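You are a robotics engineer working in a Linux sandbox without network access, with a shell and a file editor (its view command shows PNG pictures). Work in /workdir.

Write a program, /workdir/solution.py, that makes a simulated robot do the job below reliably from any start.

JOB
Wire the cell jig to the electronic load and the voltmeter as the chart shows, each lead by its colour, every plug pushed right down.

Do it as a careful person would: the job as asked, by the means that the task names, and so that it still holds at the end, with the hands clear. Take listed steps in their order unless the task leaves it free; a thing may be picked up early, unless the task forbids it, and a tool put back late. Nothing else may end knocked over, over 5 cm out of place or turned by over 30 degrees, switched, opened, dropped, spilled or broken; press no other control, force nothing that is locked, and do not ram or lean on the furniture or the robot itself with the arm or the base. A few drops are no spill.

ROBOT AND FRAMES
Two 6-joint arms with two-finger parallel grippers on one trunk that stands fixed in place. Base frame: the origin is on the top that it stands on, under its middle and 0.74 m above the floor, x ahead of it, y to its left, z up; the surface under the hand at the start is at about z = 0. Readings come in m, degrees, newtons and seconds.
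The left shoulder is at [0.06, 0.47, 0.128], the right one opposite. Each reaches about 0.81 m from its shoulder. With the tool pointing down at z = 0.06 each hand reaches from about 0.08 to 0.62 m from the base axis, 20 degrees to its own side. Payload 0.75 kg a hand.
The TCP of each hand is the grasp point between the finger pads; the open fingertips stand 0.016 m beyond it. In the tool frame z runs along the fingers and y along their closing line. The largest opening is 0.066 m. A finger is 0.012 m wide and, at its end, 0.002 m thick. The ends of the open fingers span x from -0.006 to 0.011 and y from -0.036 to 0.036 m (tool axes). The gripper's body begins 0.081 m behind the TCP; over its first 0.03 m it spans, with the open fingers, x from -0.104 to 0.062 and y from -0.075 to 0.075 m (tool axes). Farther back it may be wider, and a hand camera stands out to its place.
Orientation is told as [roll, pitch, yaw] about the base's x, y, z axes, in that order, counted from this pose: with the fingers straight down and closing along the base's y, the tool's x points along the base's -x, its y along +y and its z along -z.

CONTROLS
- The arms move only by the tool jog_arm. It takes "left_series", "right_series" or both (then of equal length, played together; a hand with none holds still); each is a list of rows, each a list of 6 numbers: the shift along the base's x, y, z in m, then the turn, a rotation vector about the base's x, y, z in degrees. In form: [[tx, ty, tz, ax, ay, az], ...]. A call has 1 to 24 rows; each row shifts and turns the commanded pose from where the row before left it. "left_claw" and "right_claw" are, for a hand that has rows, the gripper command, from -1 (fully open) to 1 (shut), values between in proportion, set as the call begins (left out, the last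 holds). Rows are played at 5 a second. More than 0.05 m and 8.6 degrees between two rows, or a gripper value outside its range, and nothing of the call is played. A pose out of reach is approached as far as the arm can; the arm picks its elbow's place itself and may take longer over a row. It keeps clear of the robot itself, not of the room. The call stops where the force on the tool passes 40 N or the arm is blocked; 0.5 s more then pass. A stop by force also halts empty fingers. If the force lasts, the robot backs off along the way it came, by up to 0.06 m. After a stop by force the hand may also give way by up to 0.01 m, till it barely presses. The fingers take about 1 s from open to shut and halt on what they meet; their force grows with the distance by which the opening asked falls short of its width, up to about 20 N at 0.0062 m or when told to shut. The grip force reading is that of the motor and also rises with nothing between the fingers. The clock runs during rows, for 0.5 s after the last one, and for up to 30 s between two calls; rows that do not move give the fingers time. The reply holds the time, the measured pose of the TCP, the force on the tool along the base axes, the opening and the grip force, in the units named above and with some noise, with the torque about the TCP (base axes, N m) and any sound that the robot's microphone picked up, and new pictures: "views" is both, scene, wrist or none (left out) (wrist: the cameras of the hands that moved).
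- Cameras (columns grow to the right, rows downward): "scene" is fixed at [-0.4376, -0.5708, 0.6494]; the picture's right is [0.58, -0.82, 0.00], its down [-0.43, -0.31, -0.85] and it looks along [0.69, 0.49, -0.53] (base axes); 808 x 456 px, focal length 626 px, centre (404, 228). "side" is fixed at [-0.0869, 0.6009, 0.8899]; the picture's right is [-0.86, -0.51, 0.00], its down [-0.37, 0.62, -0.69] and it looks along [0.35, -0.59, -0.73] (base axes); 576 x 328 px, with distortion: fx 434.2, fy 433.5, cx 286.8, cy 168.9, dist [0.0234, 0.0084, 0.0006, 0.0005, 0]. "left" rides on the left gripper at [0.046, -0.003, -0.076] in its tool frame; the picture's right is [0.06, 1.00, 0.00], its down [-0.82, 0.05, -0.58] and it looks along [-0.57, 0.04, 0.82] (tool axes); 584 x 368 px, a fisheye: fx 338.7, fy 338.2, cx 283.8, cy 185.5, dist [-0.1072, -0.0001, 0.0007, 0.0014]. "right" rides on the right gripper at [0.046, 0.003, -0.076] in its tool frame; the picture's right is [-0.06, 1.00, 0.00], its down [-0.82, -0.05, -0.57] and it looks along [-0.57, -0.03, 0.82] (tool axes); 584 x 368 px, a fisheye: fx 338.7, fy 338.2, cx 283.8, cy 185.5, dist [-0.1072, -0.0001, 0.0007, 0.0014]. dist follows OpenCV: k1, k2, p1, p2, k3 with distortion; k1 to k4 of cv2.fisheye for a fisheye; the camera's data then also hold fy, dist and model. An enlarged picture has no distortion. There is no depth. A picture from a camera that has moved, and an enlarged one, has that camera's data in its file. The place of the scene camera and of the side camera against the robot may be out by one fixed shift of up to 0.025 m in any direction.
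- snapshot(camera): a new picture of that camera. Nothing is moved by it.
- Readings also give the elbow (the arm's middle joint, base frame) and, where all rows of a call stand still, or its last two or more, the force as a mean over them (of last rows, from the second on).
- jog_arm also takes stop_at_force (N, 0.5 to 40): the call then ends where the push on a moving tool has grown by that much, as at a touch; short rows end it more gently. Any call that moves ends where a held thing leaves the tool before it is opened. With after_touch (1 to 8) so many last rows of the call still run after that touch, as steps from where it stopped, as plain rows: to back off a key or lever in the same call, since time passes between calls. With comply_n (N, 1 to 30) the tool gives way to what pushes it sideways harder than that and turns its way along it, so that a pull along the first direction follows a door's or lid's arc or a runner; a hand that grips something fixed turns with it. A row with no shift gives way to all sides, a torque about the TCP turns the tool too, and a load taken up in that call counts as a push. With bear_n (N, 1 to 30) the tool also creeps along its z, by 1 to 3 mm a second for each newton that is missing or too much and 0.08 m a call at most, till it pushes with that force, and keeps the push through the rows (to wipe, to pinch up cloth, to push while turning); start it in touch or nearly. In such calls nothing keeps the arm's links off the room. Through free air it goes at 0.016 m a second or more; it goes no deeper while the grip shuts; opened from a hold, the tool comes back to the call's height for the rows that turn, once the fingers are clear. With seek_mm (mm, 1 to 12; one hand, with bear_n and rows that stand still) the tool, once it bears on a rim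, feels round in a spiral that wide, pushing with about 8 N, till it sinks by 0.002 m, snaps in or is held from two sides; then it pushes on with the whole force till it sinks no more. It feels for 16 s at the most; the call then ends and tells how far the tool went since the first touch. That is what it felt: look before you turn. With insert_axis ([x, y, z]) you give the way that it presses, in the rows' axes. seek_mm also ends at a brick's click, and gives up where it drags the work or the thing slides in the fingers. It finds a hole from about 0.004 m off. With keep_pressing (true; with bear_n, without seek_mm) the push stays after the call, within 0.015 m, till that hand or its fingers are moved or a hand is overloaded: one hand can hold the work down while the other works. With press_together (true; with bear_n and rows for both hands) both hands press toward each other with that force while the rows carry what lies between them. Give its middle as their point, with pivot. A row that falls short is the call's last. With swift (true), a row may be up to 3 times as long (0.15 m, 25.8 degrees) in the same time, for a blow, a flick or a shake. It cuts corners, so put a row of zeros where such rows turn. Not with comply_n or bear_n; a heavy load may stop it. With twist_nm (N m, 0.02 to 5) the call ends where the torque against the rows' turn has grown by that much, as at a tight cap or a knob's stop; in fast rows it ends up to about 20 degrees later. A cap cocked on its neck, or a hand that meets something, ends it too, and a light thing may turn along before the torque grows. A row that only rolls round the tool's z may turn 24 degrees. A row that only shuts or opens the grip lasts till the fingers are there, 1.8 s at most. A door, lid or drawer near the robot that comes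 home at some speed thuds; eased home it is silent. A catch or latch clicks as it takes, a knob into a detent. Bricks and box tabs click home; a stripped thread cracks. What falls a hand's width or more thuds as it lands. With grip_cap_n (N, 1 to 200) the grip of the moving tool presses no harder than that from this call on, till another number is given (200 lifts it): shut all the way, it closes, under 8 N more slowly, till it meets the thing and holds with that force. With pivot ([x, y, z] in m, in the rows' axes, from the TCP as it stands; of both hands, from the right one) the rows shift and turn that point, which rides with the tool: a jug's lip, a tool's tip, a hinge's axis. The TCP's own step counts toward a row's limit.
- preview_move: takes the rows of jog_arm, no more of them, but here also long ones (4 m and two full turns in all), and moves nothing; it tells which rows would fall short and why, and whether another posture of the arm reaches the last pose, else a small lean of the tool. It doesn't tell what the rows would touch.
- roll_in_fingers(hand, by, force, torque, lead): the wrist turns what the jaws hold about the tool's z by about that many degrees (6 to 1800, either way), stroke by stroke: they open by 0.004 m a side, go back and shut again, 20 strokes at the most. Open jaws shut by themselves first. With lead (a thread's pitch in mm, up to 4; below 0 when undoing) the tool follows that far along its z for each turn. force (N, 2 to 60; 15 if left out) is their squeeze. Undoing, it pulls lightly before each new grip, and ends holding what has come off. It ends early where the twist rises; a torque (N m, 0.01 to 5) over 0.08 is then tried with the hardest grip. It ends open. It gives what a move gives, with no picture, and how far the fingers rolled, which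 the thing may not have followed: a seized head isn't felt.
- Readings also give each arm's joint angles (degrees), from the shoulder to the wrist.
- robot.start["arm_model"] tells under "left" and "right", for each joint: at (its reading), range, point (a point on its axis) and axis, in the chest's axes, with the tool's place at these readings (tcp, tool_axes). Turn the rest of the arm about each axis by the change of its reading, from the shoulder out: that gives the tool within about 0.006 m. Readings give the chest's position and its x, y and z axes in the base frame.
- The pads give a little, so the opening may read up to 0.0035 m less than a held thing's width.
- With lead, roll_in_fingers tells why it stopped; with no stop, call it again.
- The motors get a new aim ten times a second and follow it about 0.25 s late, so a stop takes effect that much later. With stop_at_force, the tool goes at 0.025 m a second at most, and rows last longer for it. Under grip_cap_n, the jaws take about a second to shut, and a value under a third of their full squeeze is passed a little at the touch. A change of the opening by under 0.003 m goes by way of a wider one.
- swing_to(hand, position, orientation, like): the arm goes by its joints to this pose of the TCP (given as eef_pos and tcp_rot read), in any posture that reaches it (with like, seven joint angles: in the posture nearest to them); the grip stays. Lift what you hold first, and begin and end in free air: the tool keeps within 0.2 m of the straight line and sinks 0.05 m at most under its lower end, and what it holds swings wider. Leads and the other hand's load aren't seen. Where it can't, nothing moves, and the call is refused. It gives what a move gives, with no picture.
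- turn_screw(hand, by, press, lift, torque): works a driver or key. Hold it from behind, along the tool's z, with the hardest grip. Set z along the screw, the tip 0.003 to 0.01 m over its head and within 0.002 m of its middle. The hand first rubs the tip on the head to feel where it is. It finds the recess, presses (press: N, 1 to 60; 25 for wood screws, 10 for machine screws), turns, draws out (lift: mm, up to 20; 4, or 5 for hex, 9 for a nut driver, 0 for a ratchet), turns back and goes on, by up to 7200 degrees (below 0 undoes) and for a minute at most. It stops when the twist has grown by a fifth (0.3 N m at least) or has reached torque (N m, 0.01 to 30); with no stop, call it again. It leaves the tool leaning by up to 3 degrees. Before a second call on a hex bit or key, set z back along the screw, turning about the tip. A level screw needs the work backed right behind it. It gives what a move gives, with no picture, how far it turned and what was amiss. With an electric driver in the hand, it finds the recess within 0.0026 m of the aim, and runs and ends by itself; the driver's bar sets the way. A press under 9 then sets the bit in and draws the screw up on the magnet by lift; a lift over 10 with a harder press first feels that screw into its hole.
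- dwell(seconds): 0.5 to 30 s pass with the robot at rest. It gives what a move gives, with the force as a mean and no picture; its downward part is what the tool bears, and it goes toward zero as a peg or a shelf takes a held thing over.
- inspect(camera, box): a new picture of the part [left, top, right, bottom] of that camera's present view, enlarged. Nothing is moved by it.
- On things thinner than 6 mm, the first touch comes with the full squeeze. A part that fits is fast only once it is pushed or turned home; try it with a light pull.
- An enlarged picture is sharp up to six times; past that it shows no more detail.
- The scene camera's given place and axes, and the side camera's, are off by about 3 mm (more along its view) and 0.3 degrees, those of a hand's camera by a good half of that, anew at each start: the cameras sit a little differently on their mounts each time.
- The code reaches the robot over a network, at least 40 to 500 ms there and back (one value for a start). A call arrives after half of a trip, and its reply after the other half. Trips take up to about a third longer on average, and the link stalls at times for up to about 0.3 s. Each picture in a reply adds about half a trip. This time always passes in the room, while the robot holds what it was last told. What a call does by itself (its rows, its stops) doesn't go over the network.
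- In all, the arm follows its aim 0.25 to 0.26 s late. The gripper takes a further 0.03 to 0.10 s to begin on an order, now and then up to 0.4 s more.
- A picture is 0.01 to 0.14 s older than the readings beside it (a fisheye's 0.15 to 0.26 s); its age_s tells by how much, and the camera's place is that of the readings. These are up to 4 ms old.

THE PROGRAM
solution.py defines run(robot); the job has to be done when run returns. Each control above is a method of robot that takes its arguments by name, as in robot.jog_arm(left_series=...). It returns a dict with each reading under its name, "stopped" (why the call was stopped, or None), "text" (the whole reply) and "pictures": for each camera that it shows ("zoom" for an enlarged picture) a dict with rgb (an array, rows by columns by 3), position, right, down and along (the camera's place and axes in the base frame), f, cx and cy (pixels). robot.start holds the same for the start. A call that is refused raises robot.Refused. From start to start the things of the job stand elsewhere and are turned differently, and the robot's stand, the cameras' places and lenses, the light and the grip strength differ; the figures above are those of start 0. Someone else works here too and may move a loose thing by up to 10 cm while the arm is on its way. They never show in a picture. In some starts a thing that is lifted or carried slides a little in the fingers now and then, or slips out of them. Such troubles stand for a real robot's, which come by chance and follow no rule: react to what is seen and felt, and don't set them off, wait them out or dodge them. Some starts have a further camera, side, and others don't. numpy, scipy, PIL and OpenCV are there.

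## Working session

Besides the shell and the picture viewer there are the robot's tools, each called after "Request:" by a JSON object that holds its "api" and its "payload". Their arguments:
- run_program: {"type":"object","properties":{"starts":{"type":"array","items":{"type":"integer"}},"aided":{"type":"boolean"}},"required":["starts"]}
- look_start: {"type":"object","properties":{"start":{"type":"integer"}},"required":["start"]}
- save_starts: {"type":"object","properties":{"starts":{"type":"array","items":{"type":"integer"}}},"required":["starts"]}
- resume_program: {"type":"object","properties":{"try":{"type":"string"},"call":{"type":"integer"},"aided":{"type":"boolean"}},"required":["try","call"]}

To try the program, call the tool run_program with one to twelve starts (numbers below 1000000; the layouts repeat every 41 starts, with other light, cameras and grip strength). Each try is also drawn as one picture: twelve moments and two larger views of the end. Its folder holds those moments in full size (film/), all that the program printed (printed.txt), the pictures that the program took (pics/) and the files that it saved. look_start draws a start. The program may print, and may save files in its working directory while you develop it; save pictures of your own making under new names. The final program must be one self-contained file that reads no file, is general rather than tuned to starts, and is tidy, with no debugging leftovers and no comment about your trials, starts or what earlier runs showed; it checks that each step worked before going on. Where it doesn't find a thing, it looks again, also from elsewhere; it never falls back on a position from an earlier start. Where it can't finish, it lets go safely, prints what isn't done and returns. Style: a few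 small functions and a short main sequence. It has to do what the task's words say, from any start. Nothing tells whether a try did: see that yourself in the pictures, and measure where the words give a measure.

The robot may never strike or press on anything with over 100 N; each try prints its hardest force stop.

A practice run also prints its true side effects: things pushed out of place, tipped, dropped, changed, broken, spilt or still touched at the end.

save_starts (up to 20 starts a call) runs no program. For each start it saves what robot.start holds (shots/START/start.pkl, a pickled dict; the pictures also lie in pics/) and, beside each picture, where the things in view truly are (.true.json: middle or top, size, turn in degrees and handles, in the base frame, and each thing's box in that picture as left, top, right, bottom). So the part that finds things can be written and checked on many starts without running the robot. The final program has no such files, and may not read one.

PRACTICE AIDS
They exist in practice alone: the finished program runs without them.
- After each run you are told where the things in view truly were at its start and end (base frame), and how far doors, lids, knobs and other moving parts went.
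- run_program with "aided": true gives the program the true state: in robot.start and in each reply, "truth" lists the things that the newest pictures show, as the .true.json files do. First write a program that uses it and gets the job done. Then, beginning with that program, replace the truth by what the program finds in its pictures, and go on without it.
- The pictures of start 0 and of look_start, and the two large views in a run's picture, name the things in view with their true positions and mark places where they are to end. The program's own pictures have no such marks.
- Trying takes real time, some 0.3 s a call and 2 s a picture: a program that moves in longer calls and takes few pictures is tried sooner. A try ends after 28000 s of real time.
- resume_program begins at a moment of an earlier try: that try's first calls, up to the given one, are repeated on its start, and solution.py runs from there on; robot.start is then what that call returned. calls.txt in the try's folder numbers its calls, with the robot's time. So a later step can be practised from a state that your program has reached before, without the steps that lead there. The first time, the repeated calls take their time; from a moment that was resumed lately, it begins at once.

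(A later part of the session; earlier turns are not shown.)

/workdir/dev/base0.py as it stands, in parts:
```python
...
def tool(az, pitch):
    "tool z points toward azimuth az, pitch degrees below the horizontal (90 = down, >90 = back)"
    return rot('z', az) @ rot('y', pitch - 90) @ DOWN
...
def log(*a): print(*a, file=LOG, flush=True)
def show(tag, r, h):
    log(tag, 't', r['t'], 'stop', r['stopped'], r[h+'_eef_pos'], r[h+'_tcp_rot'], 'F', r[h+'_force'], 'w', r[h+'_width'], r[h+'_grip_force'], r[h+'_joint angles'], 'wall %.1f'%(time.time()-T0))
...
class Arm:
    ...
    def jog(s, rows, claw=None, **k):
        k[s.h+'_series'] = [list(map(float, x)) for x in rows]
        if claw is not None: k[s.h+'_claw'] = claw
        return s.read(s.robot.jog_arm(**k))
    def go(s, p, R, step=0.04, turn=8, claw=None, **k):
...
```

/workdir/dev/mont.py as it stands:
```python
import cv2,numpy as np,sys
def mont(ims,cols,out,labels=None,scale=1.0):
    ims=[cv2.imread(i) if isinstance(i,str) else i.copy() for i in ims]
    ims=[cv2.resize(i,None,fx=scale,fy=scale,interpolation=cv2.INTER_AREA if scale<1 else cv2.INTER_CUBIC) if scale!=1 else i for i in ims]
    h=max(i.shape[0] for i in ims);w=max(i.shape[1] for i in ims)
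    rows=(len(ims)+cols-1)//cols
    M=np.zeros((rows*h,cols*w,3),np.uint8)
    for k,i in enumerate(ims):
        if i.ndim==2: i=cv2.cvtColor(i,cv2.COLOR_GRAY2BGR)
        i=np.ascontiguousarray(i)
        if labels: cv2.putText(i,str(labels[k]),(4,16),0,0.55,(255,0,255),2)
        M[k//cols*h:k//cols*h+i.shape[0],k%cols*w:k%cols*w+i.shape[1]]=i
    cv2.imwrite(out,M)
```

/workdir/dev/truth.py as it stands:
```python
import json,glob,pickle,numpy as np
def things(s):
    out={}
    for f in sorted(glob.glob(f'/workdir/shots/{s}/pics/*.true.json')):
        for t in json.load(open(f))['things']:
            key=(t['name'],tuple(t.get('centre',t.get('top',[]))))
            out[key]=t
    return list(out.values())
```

```bash
cd /workdir; grep -v "^go" runs/004_start1/log.txt | cut -c1-330; grep "^go" runs/004_start1/log.txt | sed -n '1,4p;30,40p'; ls runs/004_start1/pics/*.png; cd dev; python3 -c "
from mont import *
import glob
mont(sorted(glob.glob('../runs/004_start1/pics/*.png'))[4:10],3,'v/a.png')"
```

```text
[ 0.0001  0.0001 -0.    ] [-0.0191  0.043  -0.024 ]
[-0.0001 -0.0001  0.    ] [0.0001 0.0683 0.0098]
  err [ 3.4 -2.8  6.3] [-1.0237  0.3346  0.1965]
t: 2.2
left_eef_pos: [0.2534, 0.3472, 0.2563]
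left_tcp_rot: [-1.0, -0.4, -39.8]
left_force: [5.2, -4.5, 3.8]
left_moment: [-0.11, -0.28, 0.02]
left_width: 0.066
left_grip_force: 0.1
left_joint angles: [31.5, -24.5, 0.0, 108.7, 1.1, 95.6, -8.3]
left_elbow: [0.0003, 0.5069, 0.426]
right_eef_pos: [0.298, -0.1884, 0.2802]
right_tcp_rot: [-0.6, 0.6, 0.3]
right_force: [0.1, 0.5, 0.6]
right_moment: [-0.1, 0.08, -0.02]
right_width: 0.066
right_grip_force: 0.0
right_joint angles: [49.7, 3.3, 0.0, 75.9, 0.1, 101.6, 49.4]
right_elbow: [0.1099, -0.4111, 0.4239]
left joints allow a turn about the tool's z of: [160.0, -180.0]
chest position: [-0.0001, 0.0002, 0.128]
chest axes: [[1.0, 0.0, 0.0], [0.0, 1.0, 0.0], [0.0, 0.0, 1.0]]
  err [-26.1 -40.2  30.5] [-0.1906 -5.8998 -0.0248]
zero t 4.6 stop None [0.3742, -0.0652, 0.1808] [-0.2, 19.1, 0.0] F [-4.9, -5.3, -0.5] w 0.066 0.0 [46.9, 53.7, 0.0, 14.3, 16.7, 124.2, 54.8] wall 5.4
zero t 5.4 stop None [0.3742, -0.0652, 0.1808] [-0.2, 19.1, 0.0] F [-4.5, -5.0, 0.3] w 0.066 0.0 [46.9, 53.8, 0.0, 14.3, 16.7, 124.2, 54.8] wall 6.3
zero t 6.2 stop None [0.3742, -0.0652, 0.1808] [-0.1, 19.1, 0.0] F [-4.3, -3.2, 0.5] w 0.066 0.1 [46.9, 53.8, 0.0, 14.3, 16.7, 124.2, 54.8] wall 8.0
taken
0.40 times; it has an f, cx and cy of its own {'position': array([ 0.3555, -0.0619,  0.2681]), 'right': array([ 0.0547,  0.9983, -0.021 ]), 'down': array([ 0.9597, -0.0467,  0.2773]), 'along': array([ 0.2759, -0.0353, -0.9605]), 'f': 136.1, 'cx': 291.8, 'cy': 291.8, 'age_s': 0.219, 'rgb': (584, 584, 3)}
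2.67 times; it has an f, cx and cy of its own {'position': array([ 0.3555, -0.0619,  0.2681]), 'right': array([ 0.0547,  0.9983, -0.021 ]), 'down': array([ 0.9597, -0.0468,  0.2773]), 'along': array([ 0.2759, -0.0353, -0.9605]), 'f': 904.0, 'cx': 270.0, 'cy': 628.8, 'age_s': 0.219, 'rgb': (584, 584, 3)}
right hand would fall short: row 1, 2 (row 1: joint 5 at its end (1 is at the shoulder); short by 0.047 m and 0.0 degrees; no clear posture reaches the last pose from here)
  err [-26.1 -40.4  30.7] [-0.0979 -5.8999 -0.0624]
  err [-26.7 -40.6  30.7] [-0.098  -5.9999 -0.0624]
  err [-27.1 -41.2  30.3] [-0.0979 -5.8999 -0.0624]
  err [-27.8 -41.4  30.3] [-0.0979 -5.8999 -0.0624]
  err [-28.7 -41.5  30.1] [-0.0979 -5.8999 -0.0624]
  err [-27.6 -41.1  24.5] [-0.3752 -5.4997  0.0516]
  err [-26.6 -41.2  16.9] [-1.0333 -4.8963  0.0222]
  err [-26.5 -42.1  16.6] [-1.0384 -4.9954 -0.0786]
  err [-25.8 -42.4  17.1] [-0.9503 -4.995  -0.2168]
  err [-24.8 -42.4  17.2] [-0.9503 -4.995  -0.2168]
  err [-25.8 -42.5  16.8] [-0.946  -4.9958 -0.1169]
  err [-26.3 -43.5  25.2] [-0.4778 -5.5987 -0.1108]
  err [-26.3 -43.6  28.8] [-0.103  -5.8998 -0.1623]
  err [-27.4 -43.8  29.2] [-0.0979 -5.8999 -0.0624]
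  err [-26.8 -44.2  28.9] [-0.0979 -5.8999 -0.0624]
  err [-26.6 -42.   18.1] [-0.8543 -5.0962 -0.1559]
  err [-26.8 -41.2  16.1] [-1.0376 -4.8954 -0.0777]
  err [-27.1 -40.7  16.1] [-1.0376 -4.8954 -0.0777]
  err [-27.7 -40.4  16.8] [-1.034  -4.9963  0.0213]
  err [-27.7 -39.5  16.7] [-1.034  -4.9963  0.0213]
  err [-27.5 -41.1  16.3] [-1.1257 -4.8959  0.0606]
  err [-27.3 -41.1  15.8] [-1.1257 -4.8959  0.0606]
  err [-27.5 -41.8  18.9] [-0.9339 -5.1982  0.1813]
  err [-27.6 -42.   23.7] [-0.5603 -5.4995  0.1274]
  err [-27.4 -41.8  27.7] [-0.1803 -5.9002  0.175 ]
  err [-27.1 -40.7  16.5] [-0.9416 -4.9966 -0.0169]
  err [-27.2 -41.4  19.8] [-0.846  -5.1977  0.0433]
  err [-26.9 -40.9  21.1] [-0.6569 -5.2988  0.0664]
  err [-27.1 -41.   16.8] [-1.034  -4.9963  0.0213]
  err [-27.2 -41.1  19.8] [-0.8499 -5.097  -0.0559]
  err [-27.5 -42.8  26.1] [-0.1055 -4.9997 -0.2615]
  err [-1.2  3.5  3.5] [-0.2719 -0.2002  0.2263]
  err [-28.1 -43.2  29.5] [ 5.6027  1.1298 -1.1071]
dwell t 43.7 stop None [0.2317, -0.2637, 0.0997] [1.5, 32.5, 89.9] F [3.1, 6.4, -1.3] w 0.033 0.1 [60.6, 7.8, 0.0, 112.0, -14.0, 89.9, -25.2] wall 63.8
go t 2.2 stop None [0.2534, 0.3472, 0.2563] [-1.0, -0.4, -39.8] F [5.2, -4.5, 3.8] w 0.066 0.1 [31.5, -24.5, 0.0, 108.7, 1.1, 95.6, -8.3] wall 2.7
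go t 3.9 stop None [0.3739, -0.0652, 0.1805] [-0.2, 19.1, -0.1] F [-5.2, -4.9, 0.1] w 0.066 0.0 [46.9, 53.7, 0.0, 14.5, 16.6, 124.2, 54.8] wall 4.6
go t 7.3 stop None [0.3749, -0.0654, 0.1807] [-0.1, 19.1, -0.1] F [-5.1, -4.3, -0.2] w 0.066 0.0 [46.8, 53.8, 0.0, 14.2, 16.7, 124.2, 54.8] wall 15.3
go t 8.1 stop None [0.3753, -0.0656, 0.1807] [-0.1, 19.0, -0.1] F [-4.1, -3.7, 0.3] w 0.066 0.1 [46.8, 53.9, 0.0, 13.9, 16.7, 124.4, 54.8] wall 16.2
go t 29.4 stop None [0.3731, -0.0659, 0.1731] [-0.7, 19.7, -0.2] F [11.5, 10.9, 3.3] w 0.066 0.0 [46.9, 51.1, 0.0, 21.3, 16.2, 120.9, 53.7] wall 41.1
go t 30.2 stop None [0.3729, -0.066, 0.1678] [-1.1, 20.0, -0.4] F [16.1, 17.0, 3.7] w 0.066 0.1 [46.9, 50.7, 0.0, 23.2, 16.0, 119.8, 53.4] wall 42.0
go t 31.0 stop None [0.3728, -0.0661, 0.1698] [-0.9, 19.9, -0.4] F [-4.7, -4.7, -5.3] w 0.066 0.1 [46.9, 50.5, 0.0, 23.2, 16.0, 119.9, 53.4] wall 42.9
go t 32.8 stop None [0.3825, -0.2758, 0.1461] [-0.1, 20.0, -0.3] F [12.2, 5.4, 1.2] w 0.066 0.1 [26.4, 16.7, 0.0, 85.6, 8.9, 95.6, 26.2] wall 45.0
go t 34.9 stop None [0.4188, 0.2035, 0.1335] [-0.3, 24.8, 0.1] F [-14.1, 7.6, -3.6] w 0.066 0.1 [30.9, 34.1, 0.0, 61.4, 13.3, 105.6, 32.3] wall 49.8
go t 37.9 stop None [0.2319, -0.2632, 0.0995] [1.4, 32.4, 89.7] F [5.2, 9.5, -1.7] w 0.033 0.1 [60.5, 7.9, 0.0, 111.8, -13.9, 89.9, -25.1] wall 54.9
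runs/004_start1/pics/000_left.png
runs/004_start1/pics/000_right.png
runs/004_start1/pics/000_scene.png
runs/004_start1/pics/000_side.png
runs/004_start1/pics/007_right.png
runs/004_start1/pics/008_zoom.png
runs/004_start1/pics/009_zoom.png
runs/004_start1/pics/047_zoom.png
runs/004_start1/pics/049_zoom.png
runs/004_start1/pics/052_zoom.png
runs/004_start1/pics/053_scene.png
```

View /workdir/dev/v/a.png

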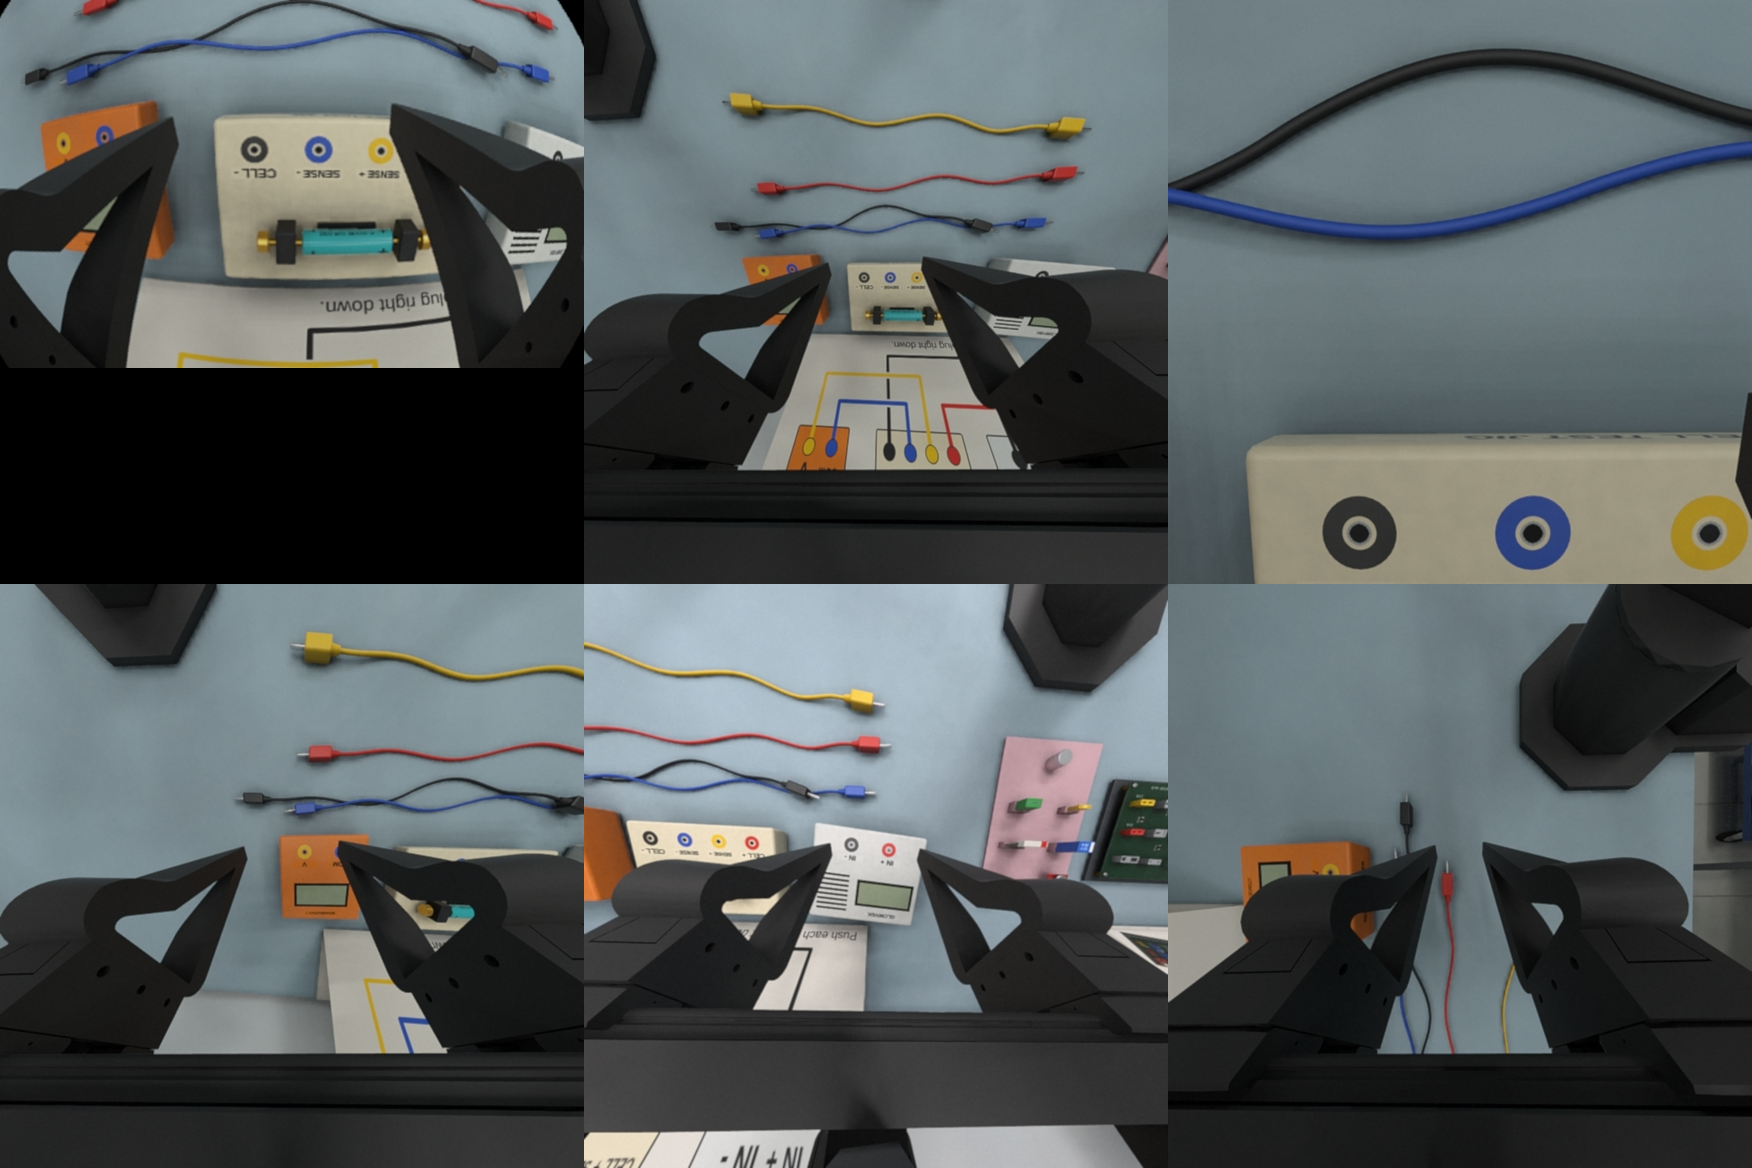

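```bash
cd /workdir/dev; cat > cam.py <<'E'
import json,cv2,numpy as np
from scipy.spatial.transform import Rotation as Rot
np.set_printoptions(precision=4, suppress=True, linewidth=200)
class Cam:
    def __init__(s,path):
        d=json.load(open(path.replace('.png','.json'))); s.d=d; s.bgr=cv2.imread(path)
        s.p=np.array(d['position']); s.R=Rot.from_matrix(np.array([d['right'],d['down'],d['along']]).T).as_matrix(); s.f=d['f']; s.c=np.array([d['cx'],d['cy']])
    def proj(s,X):
        c=(np.array(X)-s.p)@s.R
        return c[...,:2]/c[...,2:]*s.f+s.c-0.5
    def hit(s,uv,z):
        uv=np.array(uv,float); d=np.concatenate([(uv+0.5-s.c)/s.f,np.ones(uv.shape[:-1]+(1,))],-1)@s.R.T
        return s.p+d*((z-s.p[2])/d[...,2:])
    def top(s,z,x0,x1,y0,y1,res):
        X,Y=np.meshgrid(np.arange(x1,x0,-res),np.arange(y1,y0,-res),indexing='ij')
        uv=s.proj(np.stack([X,Y,0*X+z],-1)).astype(np.float32)
        return cv2.remap(s.bgr,uv[...,0],uv[...,1],cv2.INTER_LINEAR)
E
python3 -c "
from cam import *
from truth import *
from mont import *
T=things(1); out=[]
for n in ['008','047','049','052']:
    c=Cam(f'../runs/004_start1/pics/{n}_zoom.png')
    im=c.top(0.007,0.1,0.52,-0.42,0.3,0.001)
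    for t in T:
        if 'plug' in t['name']:
            x,y,_=t['centre']; cv2.drawMarker(im,(int((0.3-y)*1000),int((0.52-x)*1000)),(255,0,255),0,10)
    out.append(im)
mont(out,2,'v/a.png')
"
```

```text
(no output)
```

View /workdir/dev/v/a.png

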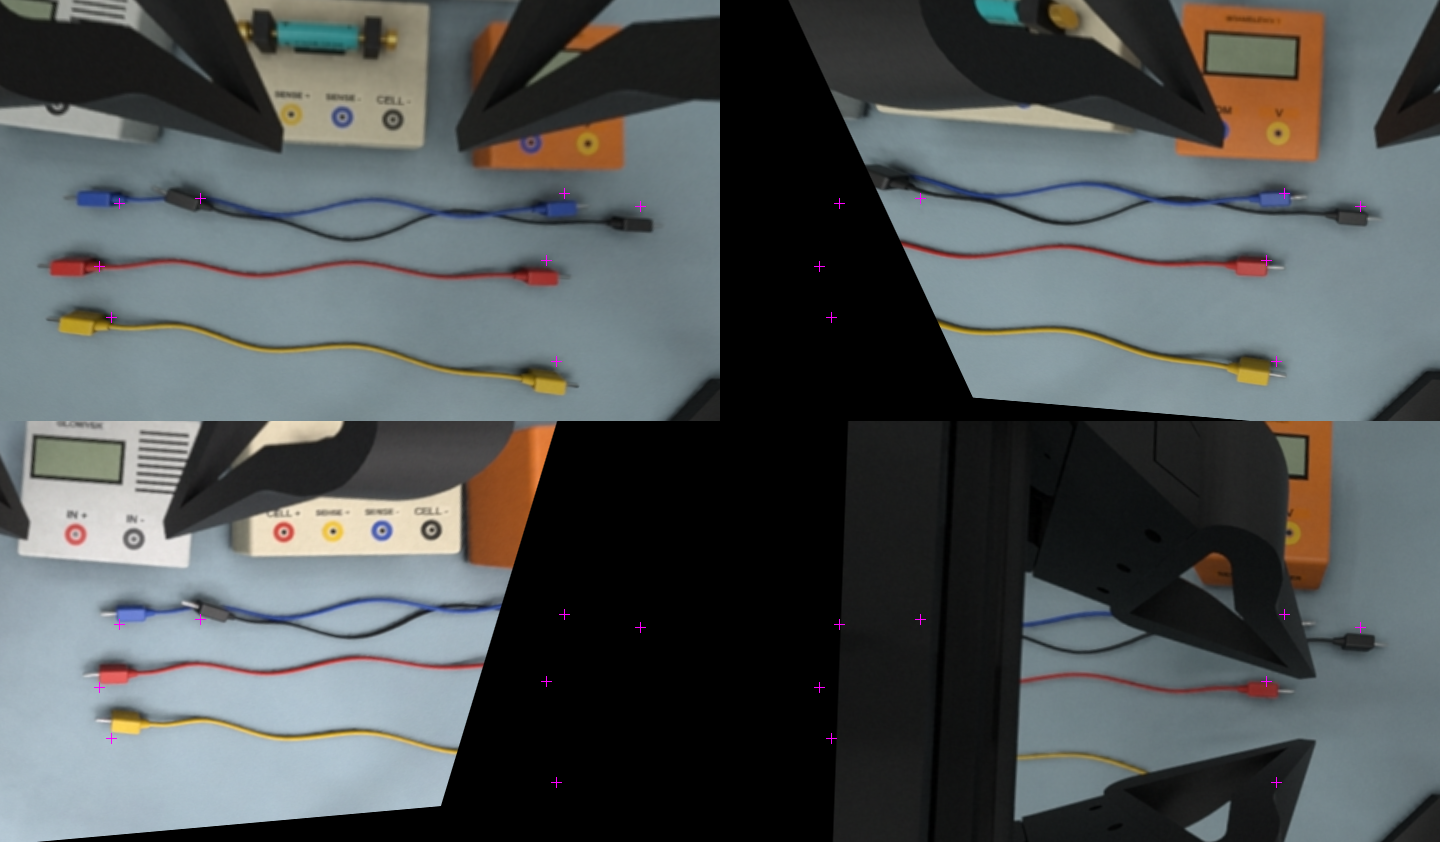

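```bash
cd /workdir; cat >> dev/base0.py <<'E'
    def settle(s, p, R, n=3, tol=0.0006, **k):
        s.go(p,R,**k)
        for i in range(n):
            e=np.array(p)-s.p
            if np.linalg.norm(e)<tol: break
            s.go(s.cp+e, R@s.R.T@s.cR)
E
cat dev/base0.py > solution.py; cat >> solution.py <<'E'
def zoom_at(robot,cam,X,half):
    P=robot.start['pictures'][cam]; d=np.array(X)-P['position']; z=d@P['along']
    u=P['cx']+P['f']*(d@P['right'])/z; v=P['cy']+P['f']*(d@P['down'])/z; h=half*P['f']/z
    return robot.inspect(camera=cam,box=[u-h,v-h,u+h,v+h])
def run(robot):
    L,R=Arm(robot,'left'),Arm(robot,'right')
    r=L.go([0.25,0.35,0.25],tool(-40,90))
    T=tool(90,128)
    R.go([0.256,-0.235,0.06],T,claw=0.0)
    for ax in range(3):
        for d in [1,1,1,1,-1,-1,-1,-1]:
            p=R.cp.copy(); p[ax]+=d*0.002; R.go(p,R.cR)
    R.settle([0.256,-0.235,0.04],T)
    robot.inspect(camera='right', box=[150,0,450,300])
    zoom_at(robot,'scene',[0.26,-0.2,0.04],0.08)
    R.settle([0.256,-0.235,0.02],T,step=0.005)
    robot.inspect(camera='right', box=[150,0,450,300])
    zoom_at(robot,'scene',[0.26,-0.2,0.04],0.08)
    zoom_at(robot,'side',[0.26,-0.2,0.04],0.08)
    show('grip',R.jog([[0]*6],claw=1),'right')
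    robot.inspect(camera='right', box=[150,0,450,300])
    R.go([0.256,-0.235,0.10],T,step=0.015)
    robot.inspect(camera='right', box=[150,0,450,300])
    R.go([0.33,-0.1,0.12],tool(60,38),step=0.015,turn=5)
    R.settle([0.40,0.025,0.09],tool(60,38),step=0.015,turn=5)
    robot.inspect(camera='right', box=[150,0,450,300])
    zoom_at(robot,'scene',[0.40,0.025,0.07],0.08)
    zoom_at(robot,'side',[0.40,0.025,0.07],0.08)
    robot.snapshot(camera='scene')
E
```

```text
(no output)
```

Request:
{"api": "run_program", "payload": {"starts": [1], "aided": true}}

```text
start 1: the program ran to its end; ended at 44 s after 52 calls; force stops 0; side effects: red test plug is still touched; red test plug does not stay where it was left; picture: runs/005_start1/film.png
truly, at the start (base frame, m): red test lead middle [0.257, -0.024, 0.003]; red banana plug middle [0.254, 0.2, 0.007], turned -97.0 degrees; red banana plug middle [0.26, -0.247, 0.007], turned -98.0 degrees; black test lead middle [0.306, -0.119, 0.003]; black banana plug middle [0.322, 0.099, 0.011], turned -133.0 degrees; black banana plug middle [0.314, -0.34, 0.007], turned 161.0 degrees; yellow test lead middle [0.181, -0.034, 0.003]; yellow banana plug middle [0.203, 0.188, 0.007], turned -103.0 degrees; yellow banana plug middle [0.159, -0.257, 0.007], turned -104.0 degrees; blue test lead middle [0.318, -0.042, 0.004]; blue banana plug middle [0.317, 0.181, 0.007], turned -89.0 degrees; blue banana plug middle [0.327, -0.264, 0.007], turned 115.0 degrees; electronic load middle [0.44, 0.2, 0.023], turned -95.0 degrees; cell test jig middle [0.442, -0.025, 0.029], turned -90.0 degrees; bench voltmeter middle [0.428, -0.233, 0.02], turned -88.0 degrees; wiring chart middle [0.631, -0.007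, 0.133], turned -90.0 degrees
truly, at the end (base frame, m): red test lead middle [0.324, 0.093, 0.059]; red banana plug middle [0.253, 0.194, 0.007], turned -136.0 degrees; red banana plug middle [0.401, 0.043, 0.073], turned 64.0 degrees; black test lead middle [0.306, -0.119, 0.003]; black banana plug middle [0.322, 0.099, 0.011], turned -133.0 degrees; black banana plug middle [0.314, -0.34, 0.007], turned 161.0 degrees; yellow test lead middle [0.181, -0.034, 0.003]; yellow banana plug middle [0.203, 0.188, 0.007], turned -103.0 degrees; yellow banana plug middle [0.159, -0.257, 0.007], turned -104.0 degrees; blue test lead middle [0.318, -0.042, 0.004]; blue banana plug middle [0.317, 0.181, 0.007], turned -89.0 degrees; blue banana plug middle [0.327, -0.264, 0.007], turned 115.0 degrees; cell test jig middle [0.442, -0.025, 0.029], turned -90.0 degrees; electronic load middle [0.44, 0.2, 0.023], turned -95.0 degrees; wiring chart middle [0.631, -0.007, 0.133], turned -90.0 degrees; green terminal plug middle [0.325, 0.433, 0.019], turned -90.0 degrees
```

```bash
cd /workdir; paste - - < <(grep -v grip runs/005_start1/log.txt) | sed 's/stop None//; s/wall.*//' | awk '{$1=$1};1' | cut -c1-170; grep grip runs/005_start1/log.txt; cd dev; python3 -c "
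from mont import *
import glob
F=sorted(glob.glob('../runs/005_start1/pics/*.png'))[4:]
I=[cv2.imread(f) for f in F]
mont([i for i in I if i.shape[0]==584],3,'v/a.png',scale=0.8)
mont([i for i in I if i.shape[0]!=584],2,'v/b.png')"
```

```text
err [ 3.3 -3.2 6.6] [-1.0363 0.4755 0.1971] go t 2.2 [0.2533, 0.3468, 0.2566] [-1.1, -0.3, -39.8] F [5.1, -4.7, 3.9] w 0.066 0.1 [31.6, -24.4, 0.0, 108.5, 1.1, 95.7, -8.2
err [-1.2 -0.6 4.2] [ 0.8034 0.7888 -1.1101] go t 5.2 [0.2548, -0.2356, 0.0642] [1.0, 37.2, 89.5] F [1.4, 2.3, 2.9] w 0.033 0.1 [60.7, 19.9, 0.0, 103.9, -16.1, 90.3, -23.
err [-2.5 -1.2 3.4] [ 0.5 0.7907 -0.6122] go t 5.9 [0.2555, -0.2362, 0.0634] [1.0, 37.5, 90.0] F [-0.1, -0.5, 3.5] w 0.033 0.1 [60.7, 20.0, 0.0, 104.0, -16.4, 90.3, -23.9
err [-3.1 -2.3 2.6] [ 0.2983 0.9481 -0.5363] go t 6.7 [0.2569, -0.2373, 0.0626] [1.2, 37.7, 90.2] F [-3.8, -4.9, 1.7] w 0.033 0.1 [60.5, 20.2, 0.0, 104.0, -16.5, 90.3, -2
err [-4.1 -3.2 1.9] [ 0.0971 1.1042 -0.561 ] go t 7.5 [0.2579, -0.2382, 0.0619] [1.4, 37.9, 90.3] F [-4.3, -8.8, 0.5] w 0.033 0.0 [60.3, 20.4, 0.0, 103.9, -16.6, 90.3, -2
err [-3.8 -4.1 1.3] [-0.0029 1.1032 -0.5619] go t 8.3 [0.2602, -0.2391, 0.0613] [1.4, 38.0, 90.3] F [-5.5, -7.8, 1.0] w 0.033 0.0 [60.0, 20.5, 0.0, 103.8, -16.8, 90.3, -2
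err [-1.6 -3.3 1.8] [ 0.1971 1.1052 -0.56 ] go t 9.0 [0.2604, -0.2383, 0.0618] [1.4, 37.8, 90.3] F [-1.1, -3.1, 0.0] w 0.033 0.1 [60.0, 20.6, 0.0, 103.7, -16.8, 90.3, -24
err [-0.8 -2.2 1.7] [ 0.1964 1.0265 -0.3986] go t 9.8 [0.2592, -0.2372, 0.0617] [1.3, 37.8, 90.4] F [0.9, 0.1, 0.7] w 0.033 0.1 [60.3, 20.6, 0.0, 103.6, -16.8, 90.3, -24.
err [ 0. -1.3 1.3] [ 0.1964 1.0265 -0.3986] go t 10.6 [0.258, -0.2363, 0.0613] [1.3, 37.8, 90.4] F [3.1, 4.1, 0.5] w 0.033 0.0 [60.5, 20.6, 0.0, 103.7, -16.6, 90.3, -24.4
err [ 0.7 -1.2 1.4] [ 0.1964 1.0265 -0.3986] go t 11.4 [0.2567, -0.2362, 0.0614] [1.3, 37.8, 90.4] F [1.4, 3.2, 0.7] w 0.033 0.0 [60.7, 20.6, 0.0, 103.8, -16.5, 90.3, -24
err [ 0.1 -2.6 1. ] [ 0.1964 1.0265 -0.3986] go t 12.1 [0.2561, -0.2356, 0.061] [1.3, 37.8, 90.4] F [2.1, 1.5, 0.6] w 0.033 0.2 [60.8, 20.6, 0.0, 103.8, -16.5, 90.3, -24.
err [-1.1 -4.7 1.4] [ 0.0952 1.1044 -0.361 ] go t 12.9 [0.2549, -0.2357, 0.0614] [1.4, 37.9, 90.5] F [-1.9, -2.6, -0.5] w 0.033 0.0 [60.9, 20.6, 0.0, 103.8, -16.4, 90.4, 
err [-1.7 -5.8 1.6] [ 0.0961 1.1043 -0.461 ] go t 13.7 [0.2543, -0.2348, 0.0616] [1.4, 37.9, 90.4] F [-4.6, -8.1, 0.4] w 0.033 0.1 [61.0, 20.6, 0.0, 103.7, -16.3, 90.5, -
err [-1.9 -5.9 1.9] [ 0.0961 1.1043 -0.461 ] go t 14.5 [0.2541, -0.2329, 0.0619] [1.4, 37.9, 90.4] F [-3.8, -9.5, 0.5] w 0.033 0.0 [61.2, 20.8, 0.0, 103.3, -16.2, 90.7, -
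err [-1.9 -3.8 2. ] [ 0.0961 1.1043 -0.461 ] go t 15.2 [0.2541, -0.2328, 0.062] [1.4, 37.9, 90.4] F [-2.0, -2.9, 1.0] w 0.033 0.1 [61.2, 20.8, 0.0, 103.2, -16.2, 90.7, -2
err [-1.9 -1.8 1.9] [ 0.0961 1.1043 -0.461 ] go t 16.0 [0.2541, -0.2328, 0.0619] [1.4, 37.9, 90.4] F [2.3, 4.9, 0.3] w 0.033 0.1 [61.2, 20.8, 0.0, 103.2, -16.2, 90.7, -23
err [-2. -0.1 1.5] [ 0.0961 1.1043 -0.461 ] go t 16.8 [0.254, -0.2331, 0.0615] [1.4, 37.9, 90.4] F [2.8, 7.1, 0.6] w 0.033 0.1 [61.2, 20.8, 0.0, 103.3, -16.2, 90.6, -23.9
err [-2.8 -0.9 -0.8] [-0.2058 1.3369 -0.549 ] go t 17.6 [0.2532, -0.2359, 0.0592] [1.7, 38.2, 90.5] F [4.4, 8.7, -1.3] w 0.033 0.1 [61.0, 20.8, 0.0, 104.0, -16.2, 90.3, -
err [-2.8 -1.1 -2.7] [-0.2058 1.3369 -0.549 ] go t 18.3 [0.2532, -0.2361, 0.0593] [1.7, 38.2, 90.5] F [2.4, 5.4, -3.3] w 0.033 0.0 [61.0, 20.8, 0.0, 104.0, -16.2, 90.4, -
err [-3. -1.9 -3.9] [-0.4061 1.4128 -0.6132] go t 19.1 [0.253, -0.2369, 0.0601] [1.8, 38.4, 90.5] F [2.7, 5.3, -5.5] w 0.033 0.1 [61.0, 20.7, 0.0, 104.0, -16.2, 90.6, -23
err [-3.1 -2.5 -4.3] [-0.5073 1.4109 -0.5144] go t 19.9 [0.2529, -0.2375, 0.0617] [1.8, 38.5, 90.6] F [1.5, 5.1, -5.5] w 0.033 0.1 [61.0, 20.5, 0.0, 104.0, -16.3, 90.9, -
err [-3.4 -2.9 -5. ] [-0.6077 1.4879 -0.5776] go t 20.7 [0.2526, -0.2379, 0.063] [1.9, 38.6, 90.6] F [1.8, 4.3, -6.5] w 0.033 0.0 [61.0, 20.4, 0.0, 104.0, -16.3, 91.2, -2
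err [-3.4 -2.9 -2.9] [-0.6077 1.4879 -0.5776] go t 21.4 [0.2526, -0.2379, 0.0631] [1.9, 38.6, 90.6] F [3.9, 6.8, -3.6] w 0.033 0.1 [61.0, 20.4, 0.0, 104.0, -16.3, 91.2, -
err [-3. -2.4 -1.3] [-0.4074 1.4124 -0.5132] go t 22.2 [0.253, -0.2374, 0.0627] [1.8, 38.4, 90.6] F [2.0, 4.2, -1.3] w 0.033 0.0 [61.0, 20.4, 0.0, 104.0, -16.3, 91.0, -24
err [-2.7 -2. 0.4] [-0.2058 1.3369 -0.549 ] go t 23.2 [0.2533, -0.237, 0.0624] [1.7, 38.2, 90.5] F [2.0, 4.4, -0.3] w 0.033 0.0 [61.0, 20.3, 0.0, 104.0, -16.3, 90.7, -24.
err [-1.7 -1.4 1.5] [ 0.0948 1.1832 -0.4225] go t 24.0 [0.2543, -0.2364, 0.0615] [1.5, 37.9, 90.5] F [1.7, 2.0, 1.3] w 0.033 0.1 [60.9, 20.3, 0.0, 104.0, -16.3, 90.3, -24
err [-1.2 0.1 4.5] [ 0.6977 0.8728 -0.3719] go t 24.9 [0.2548, -0.2349, 0.0445] [1.1, 37.3, 90.3] F [0.9, 2.6, 3.5] w 0.033 0.1 [60.9, 22.1, 0.0, 104.9, -16.3, 87.3, -23.
err [-0.4 -0. 4.5] [ 0.7985 0.8724 -0.4712] go t 25.7 [0.2568, -0.2351, 0.04] [0.0, 37.9, 89.9] F [1.4, 2.3, 3.2] w 0.033 0.1 [61.2, 22.8, 0.0, 105.0, -17.2, 86.7, -22.4]
err [-0.7 -1.8 3. ] [ 0.3972 1.0276 -0.6005] go t 26.4 [0.2557, -0.2368, 0.0385] [0.2, 38.4, 90.0] F [-1.2, -3.7, 2.8] w 0.033 0.0 [61.2, 23.1, 0.0, 105.1, -17.3, 86.9, -
err [-1. -2.9 1.2] [ 0.0958 1.1096 -0.557 ] go t 27.2 [0.2557, -0.2361, 0.0382] [0.1, 38.3, 90.1] F [1.1, 4.5, 1.1] w 0.033 0.0 [61.3, 23.1, 0.0, 105.2, -17.3, 86.7, -22.
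err [-1.7 -0.1 4.4] [ 0.3997 0.3954 -0.2065] go t 28.8 [0.2543, -0.2351, 0.0244] [0.5, 37.6, 90.1] F [1.4, 2.7, 3.9] w 0.033 0.0 [61.2, 24.4, 0.0, 105.9, -16.8, 84.2, -21
err [-2.5 -1.7 4.1] [ 0.4 0.7884 -0.5157] go t 29.6 [0.2552, -0.2366, 0.0197] [0.5, 38.0, 90.0] F [0.3, -1.0, 2.5] w 0.033 0.0 [61.0, 25.2, 0.0, 106.0, -17.0, 83.8, -21.6
err [-3.3 -3.6 2.7] [ 0.0987 1.2598 -0.7873] go t 30.3 [0.2552, -0.2369, 0.0186] [0.6, 38.3, 90.1] F [-3.2, -7.4, 1.3] w 0.033 0.2 [61.1, 25.4, 0.0, 106.0, -17.1, 83.8, -
err [-2.9 -4.7 0.8] [-0.0019 1.3424 -0.7426] go t 31.1 [0.2564, -0.2361, 0.0181] [0.1, 38.1, 90.1] F [-0.7, -0.7, 0.6] w 0.033 0.1 [61.2, 25.4, 0.0, 106.0, -17.4, 83.5, -
err [-3.7 -5.2 -6.2] [-1.0113 1.6364 -0.5074] go t 34.5 [0.2523, -0.2402, 0.0938] [2.1, 39.0, 90.8] F [0.0, -0.7, -6.4] w 0.0127 33.4 [60.9, 17.3, 0.0, 102.2, -16.5, 96.3
err [-0.1 -1.2 5.2] [ 0.405 -0.2995 0.9209] go t 39.1 [0.3299, -0.1012, 0.1252] [-0.1, -52.5, 61.0] F [1.9, 0.4, 1.1] w 0.0127 33.0 [50.1, 0.3, 0.0, 126.8, 83.6, 8.6, -90
err [-2.5 -7. -4.6] [-0.183 0.6796 0.2283] go t 41.7 [0.3975, 0.018, 0.0854] [0.8, -51.5, 59.6] F [-6.6, -7.1, 2.9] w 0.0127 33.1 [53.4, 26.0, 0.0, 96.6, 42.9, 8.4, -46.5
err [-3.1 -5.8 -4. ] [-0.3815 0.9367 0.3848] go t 42.5 [0.3994, 0.0262, 0.0906] [0.2, -51.7, 60.0] F [-7.1, -8.0, 2.1] w 0.0127 33.1 [54.0, 26.7, 0.0, 94.4, 33.9, 8.9, -3
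err [-3.2 -3.1 -1.5] [-0.0374 0.7351 0.7885] go t 43.3 [0.3999, 0.0277, 0.0925] [0.0, -52.4, 60.4] F [-1.0, -2.3, 3.5] w 0.0127 33.1 [54.0, 26.8, 0.0, 94.3, 37.6, 8.5, -4
err [-1.9 -1.6 0.1] [0.1369 0.4298 0.7482] go t 44.0 [0.4013, 0.0265, 0.0916] [-0.3, -52.3, 60.2] F [-0.9, -0.9, 0.5] w 0.0127 33.1 [54.0, 26.8, 0.0, 94.4, 34.8, 8.2, -38
grip t 32.6 stop None [0.2565, -0.2359, 0.0181] [0.0, 38.1, 90.1] F [-0.6, -1.8, 0.0] w 0.0127 33.3 [61.2, 25.4, 0.0, 105.9, -17.4, 83.5, -21.5] wall 43.1
```

View /workdir/dev/v/a.png

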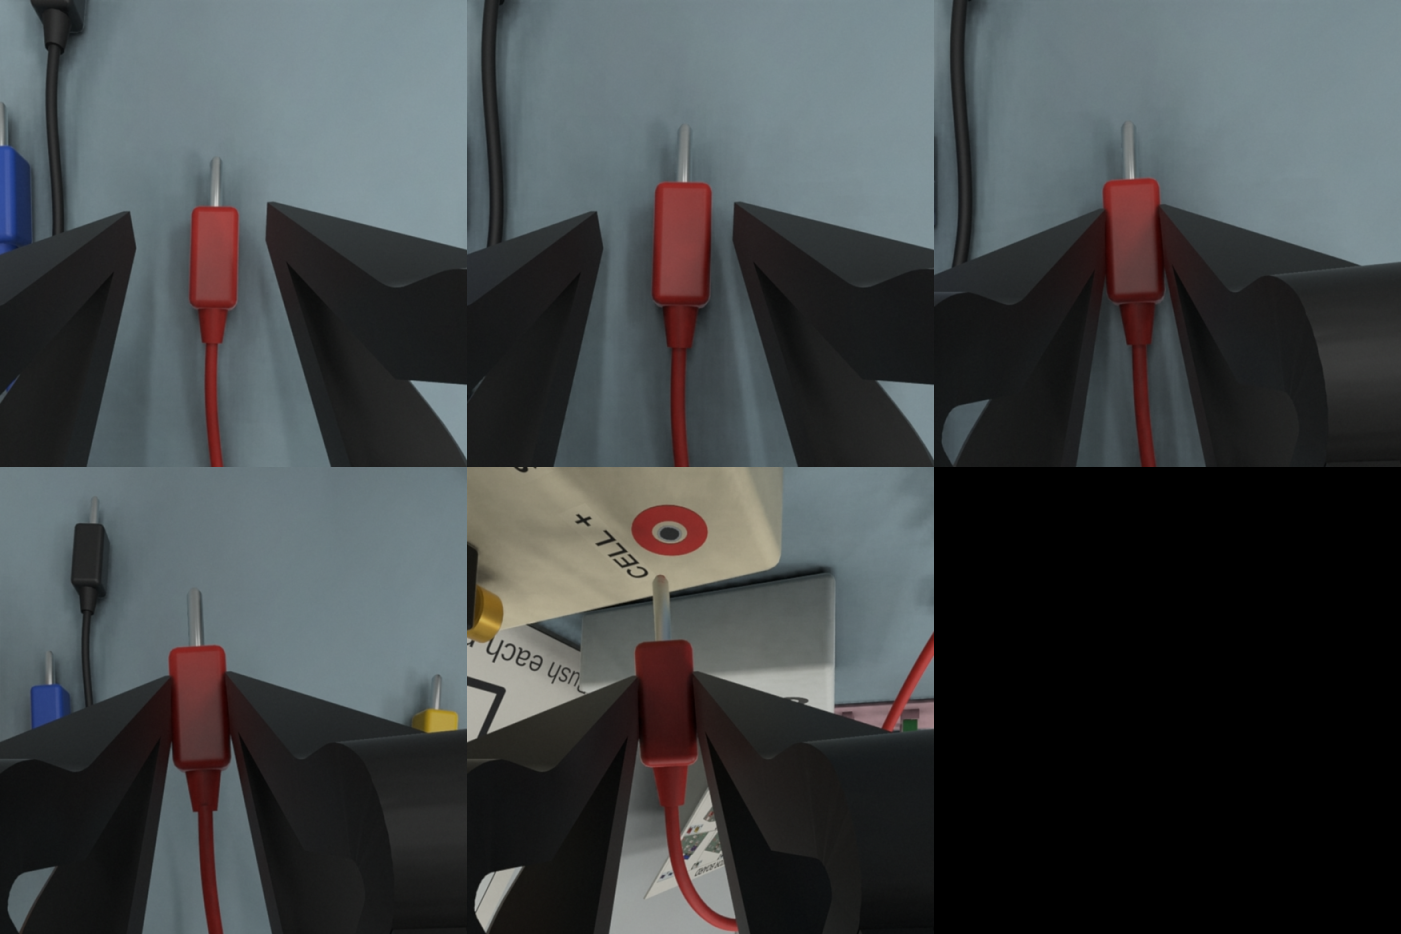

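View /workdir/dev/v/b.png

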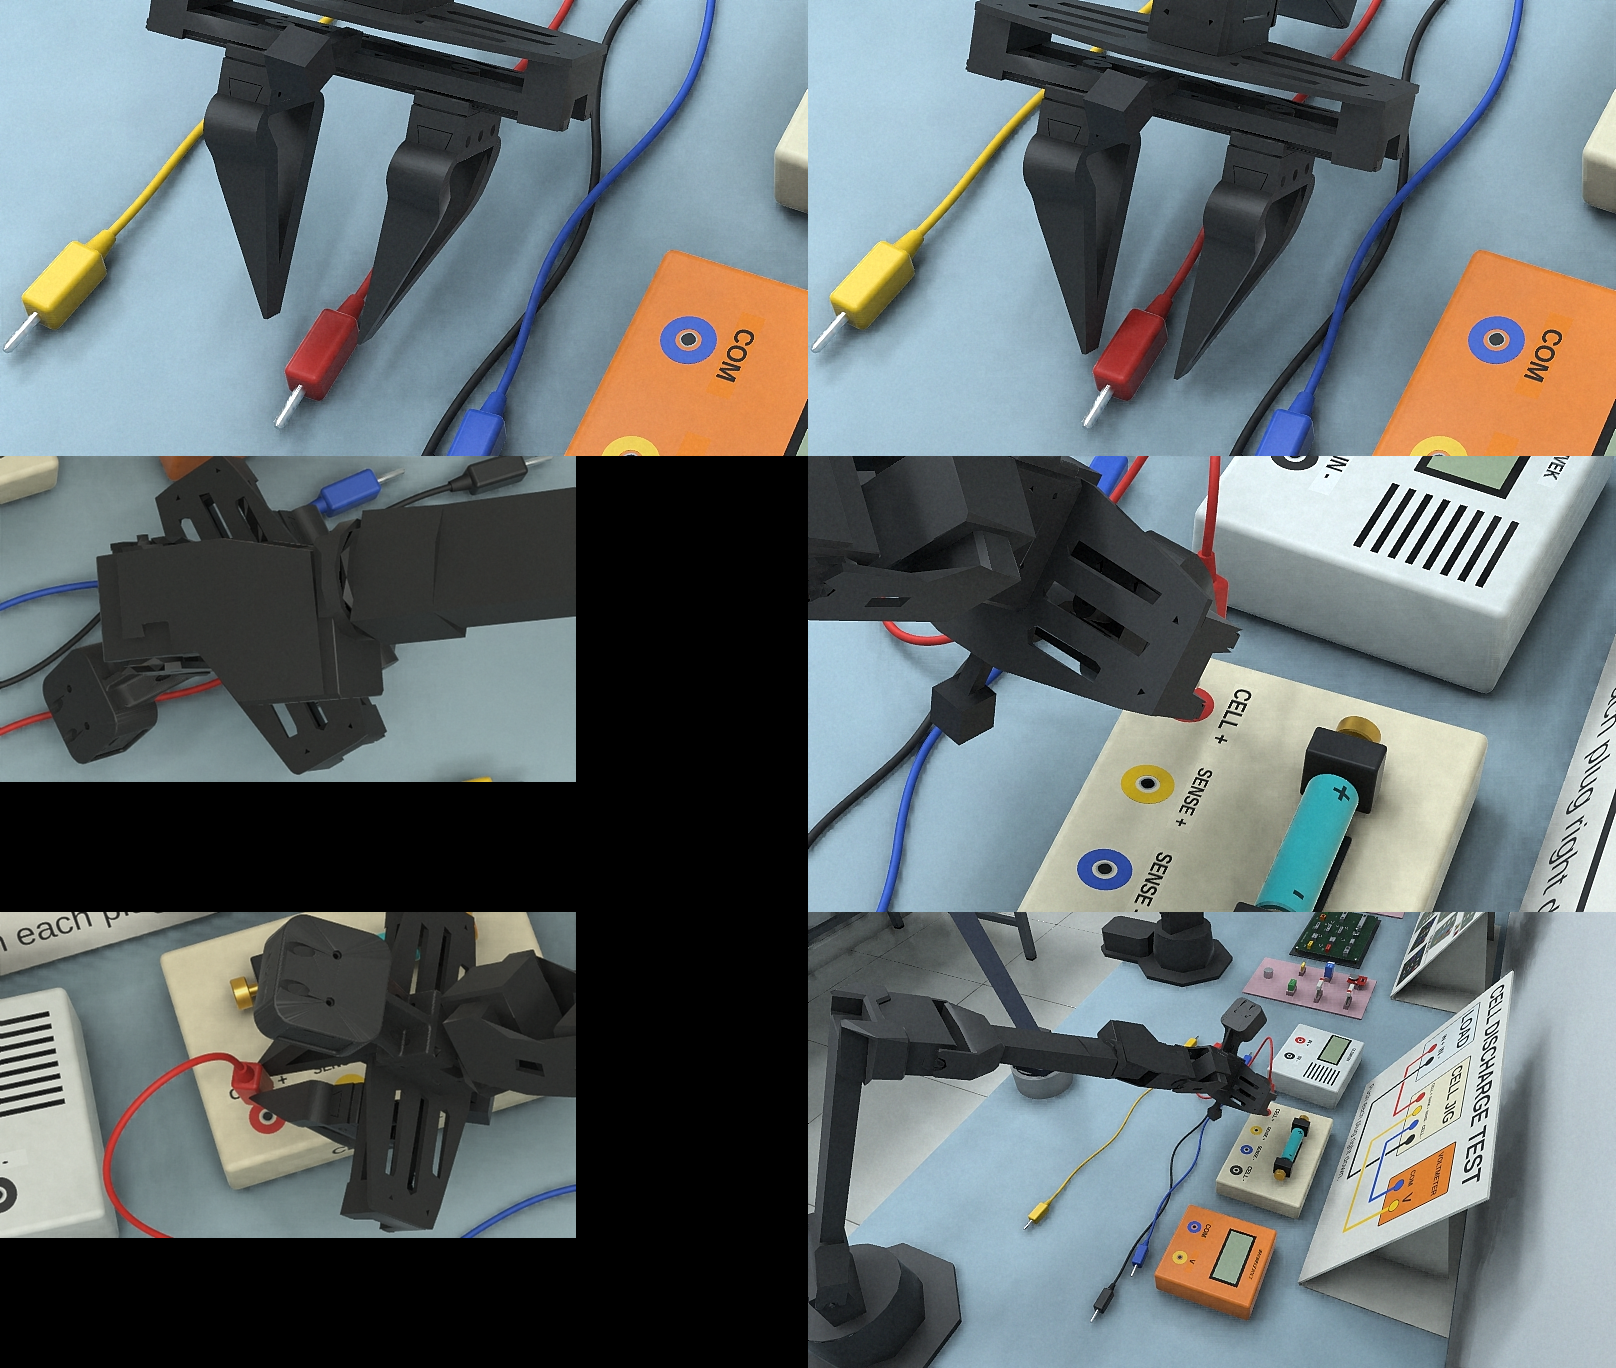

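```bash
cd /workdir; cat runs/005_start1/calls.txt | tail -22; ls runs/005_start1/pics/*zoom.png; cat runs/005_start1/pics/*zoom.json | tr '}' '\n' | sed 's/.*"f"/f/'; cat dev/base0.py > solution.py; cat >> solution.py <<'E'
def run(robot):
    for box in ([220,65,330,175],[225,135,335,245],[175,50,375,250],[250,70,306,126],[100,0,468,368],[60,0,500,368],[200,-40,360,120],[0,0,300,200]):
        try:
            r=robot.inspect(camera='right', box=box); z=r['pictures']['zoom']; log(box,z['f'],z['cx'],z['cy'],z['rgb'].shape)
        except robot.Refused as e: log(box,e)
    log([t for t in r['truth'] if 'red' in t['name']])
E
```

```text
31 27.3 s inspect
32 27.4 s inspect
33 28.8 s jog_arm
34 29.6 s jog_arm
35 30.3 s jog_arm
36 31.1 s jog_arm
37 31.2 s inspect
38 31.3 s inspect
39 31.4 s inspect
40 32.6 s jog_arm
41 32.6 s inspect
42 34.5 s jog_arm
43 34.5 s inspect
44 39.1 s jog_arm
45 41.7 s jog_arm
46 42.5 s jog_arm
47 43.3 s jog_arm
48 44.0 s jog_arm
49 44.1 s inspect
50 44.2 s inspect
51 44.3 s inspect
52 44.4 s snapshot
runs/005_start1/pics/036_zoom.png
runs/005_start1/pics/037_zoom.png
runs/005_start1/pics/042_zoom.png
runs/005_start1/pics/043_zoom.png
runs/005_start1/pics/044_zoom.png
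runs/005_start1/pics/047_zoom.png
runs/005_start1/pics/049_zoom.png
runs/005_start1/pics/056_zoom.png
runs/005_start1/pics/057_zoom.png
runs/005_start1/pics/059_zoom.png
f: 495.7, "cx": 251.4, "cy": 376.6, "age_s": 0.223
f: 2320.7, "cx": 759.1, "cy": -8.8, "age_s": 0.032
f: 495.7, "cx": 251.4, "cy": 376.6, "age_s": 0.235
f: 2320.7, "cx": 759.1, "cy": -8.8, "age_s": 0.033
f: 1954.5, "cx": -53.4, "cy": 187.0, "age_s": 0.039
f: 495.7, "cx": 251.4, "cy": 376.6, "age_s": 0.239
f: 495.7, "cx": 251.4, "cy": 376.6, "age_s": 0.229
f: 495.7, "cx": 251.4, "cy": 376.6, "age_s": 0.246
f: 2556.8, "cx": 143.7, "cy": 370.7, "age_s": 0.045
f: 1936.6, "cx": 470.5, "cy": 328.0, "age_s": 0.051
```

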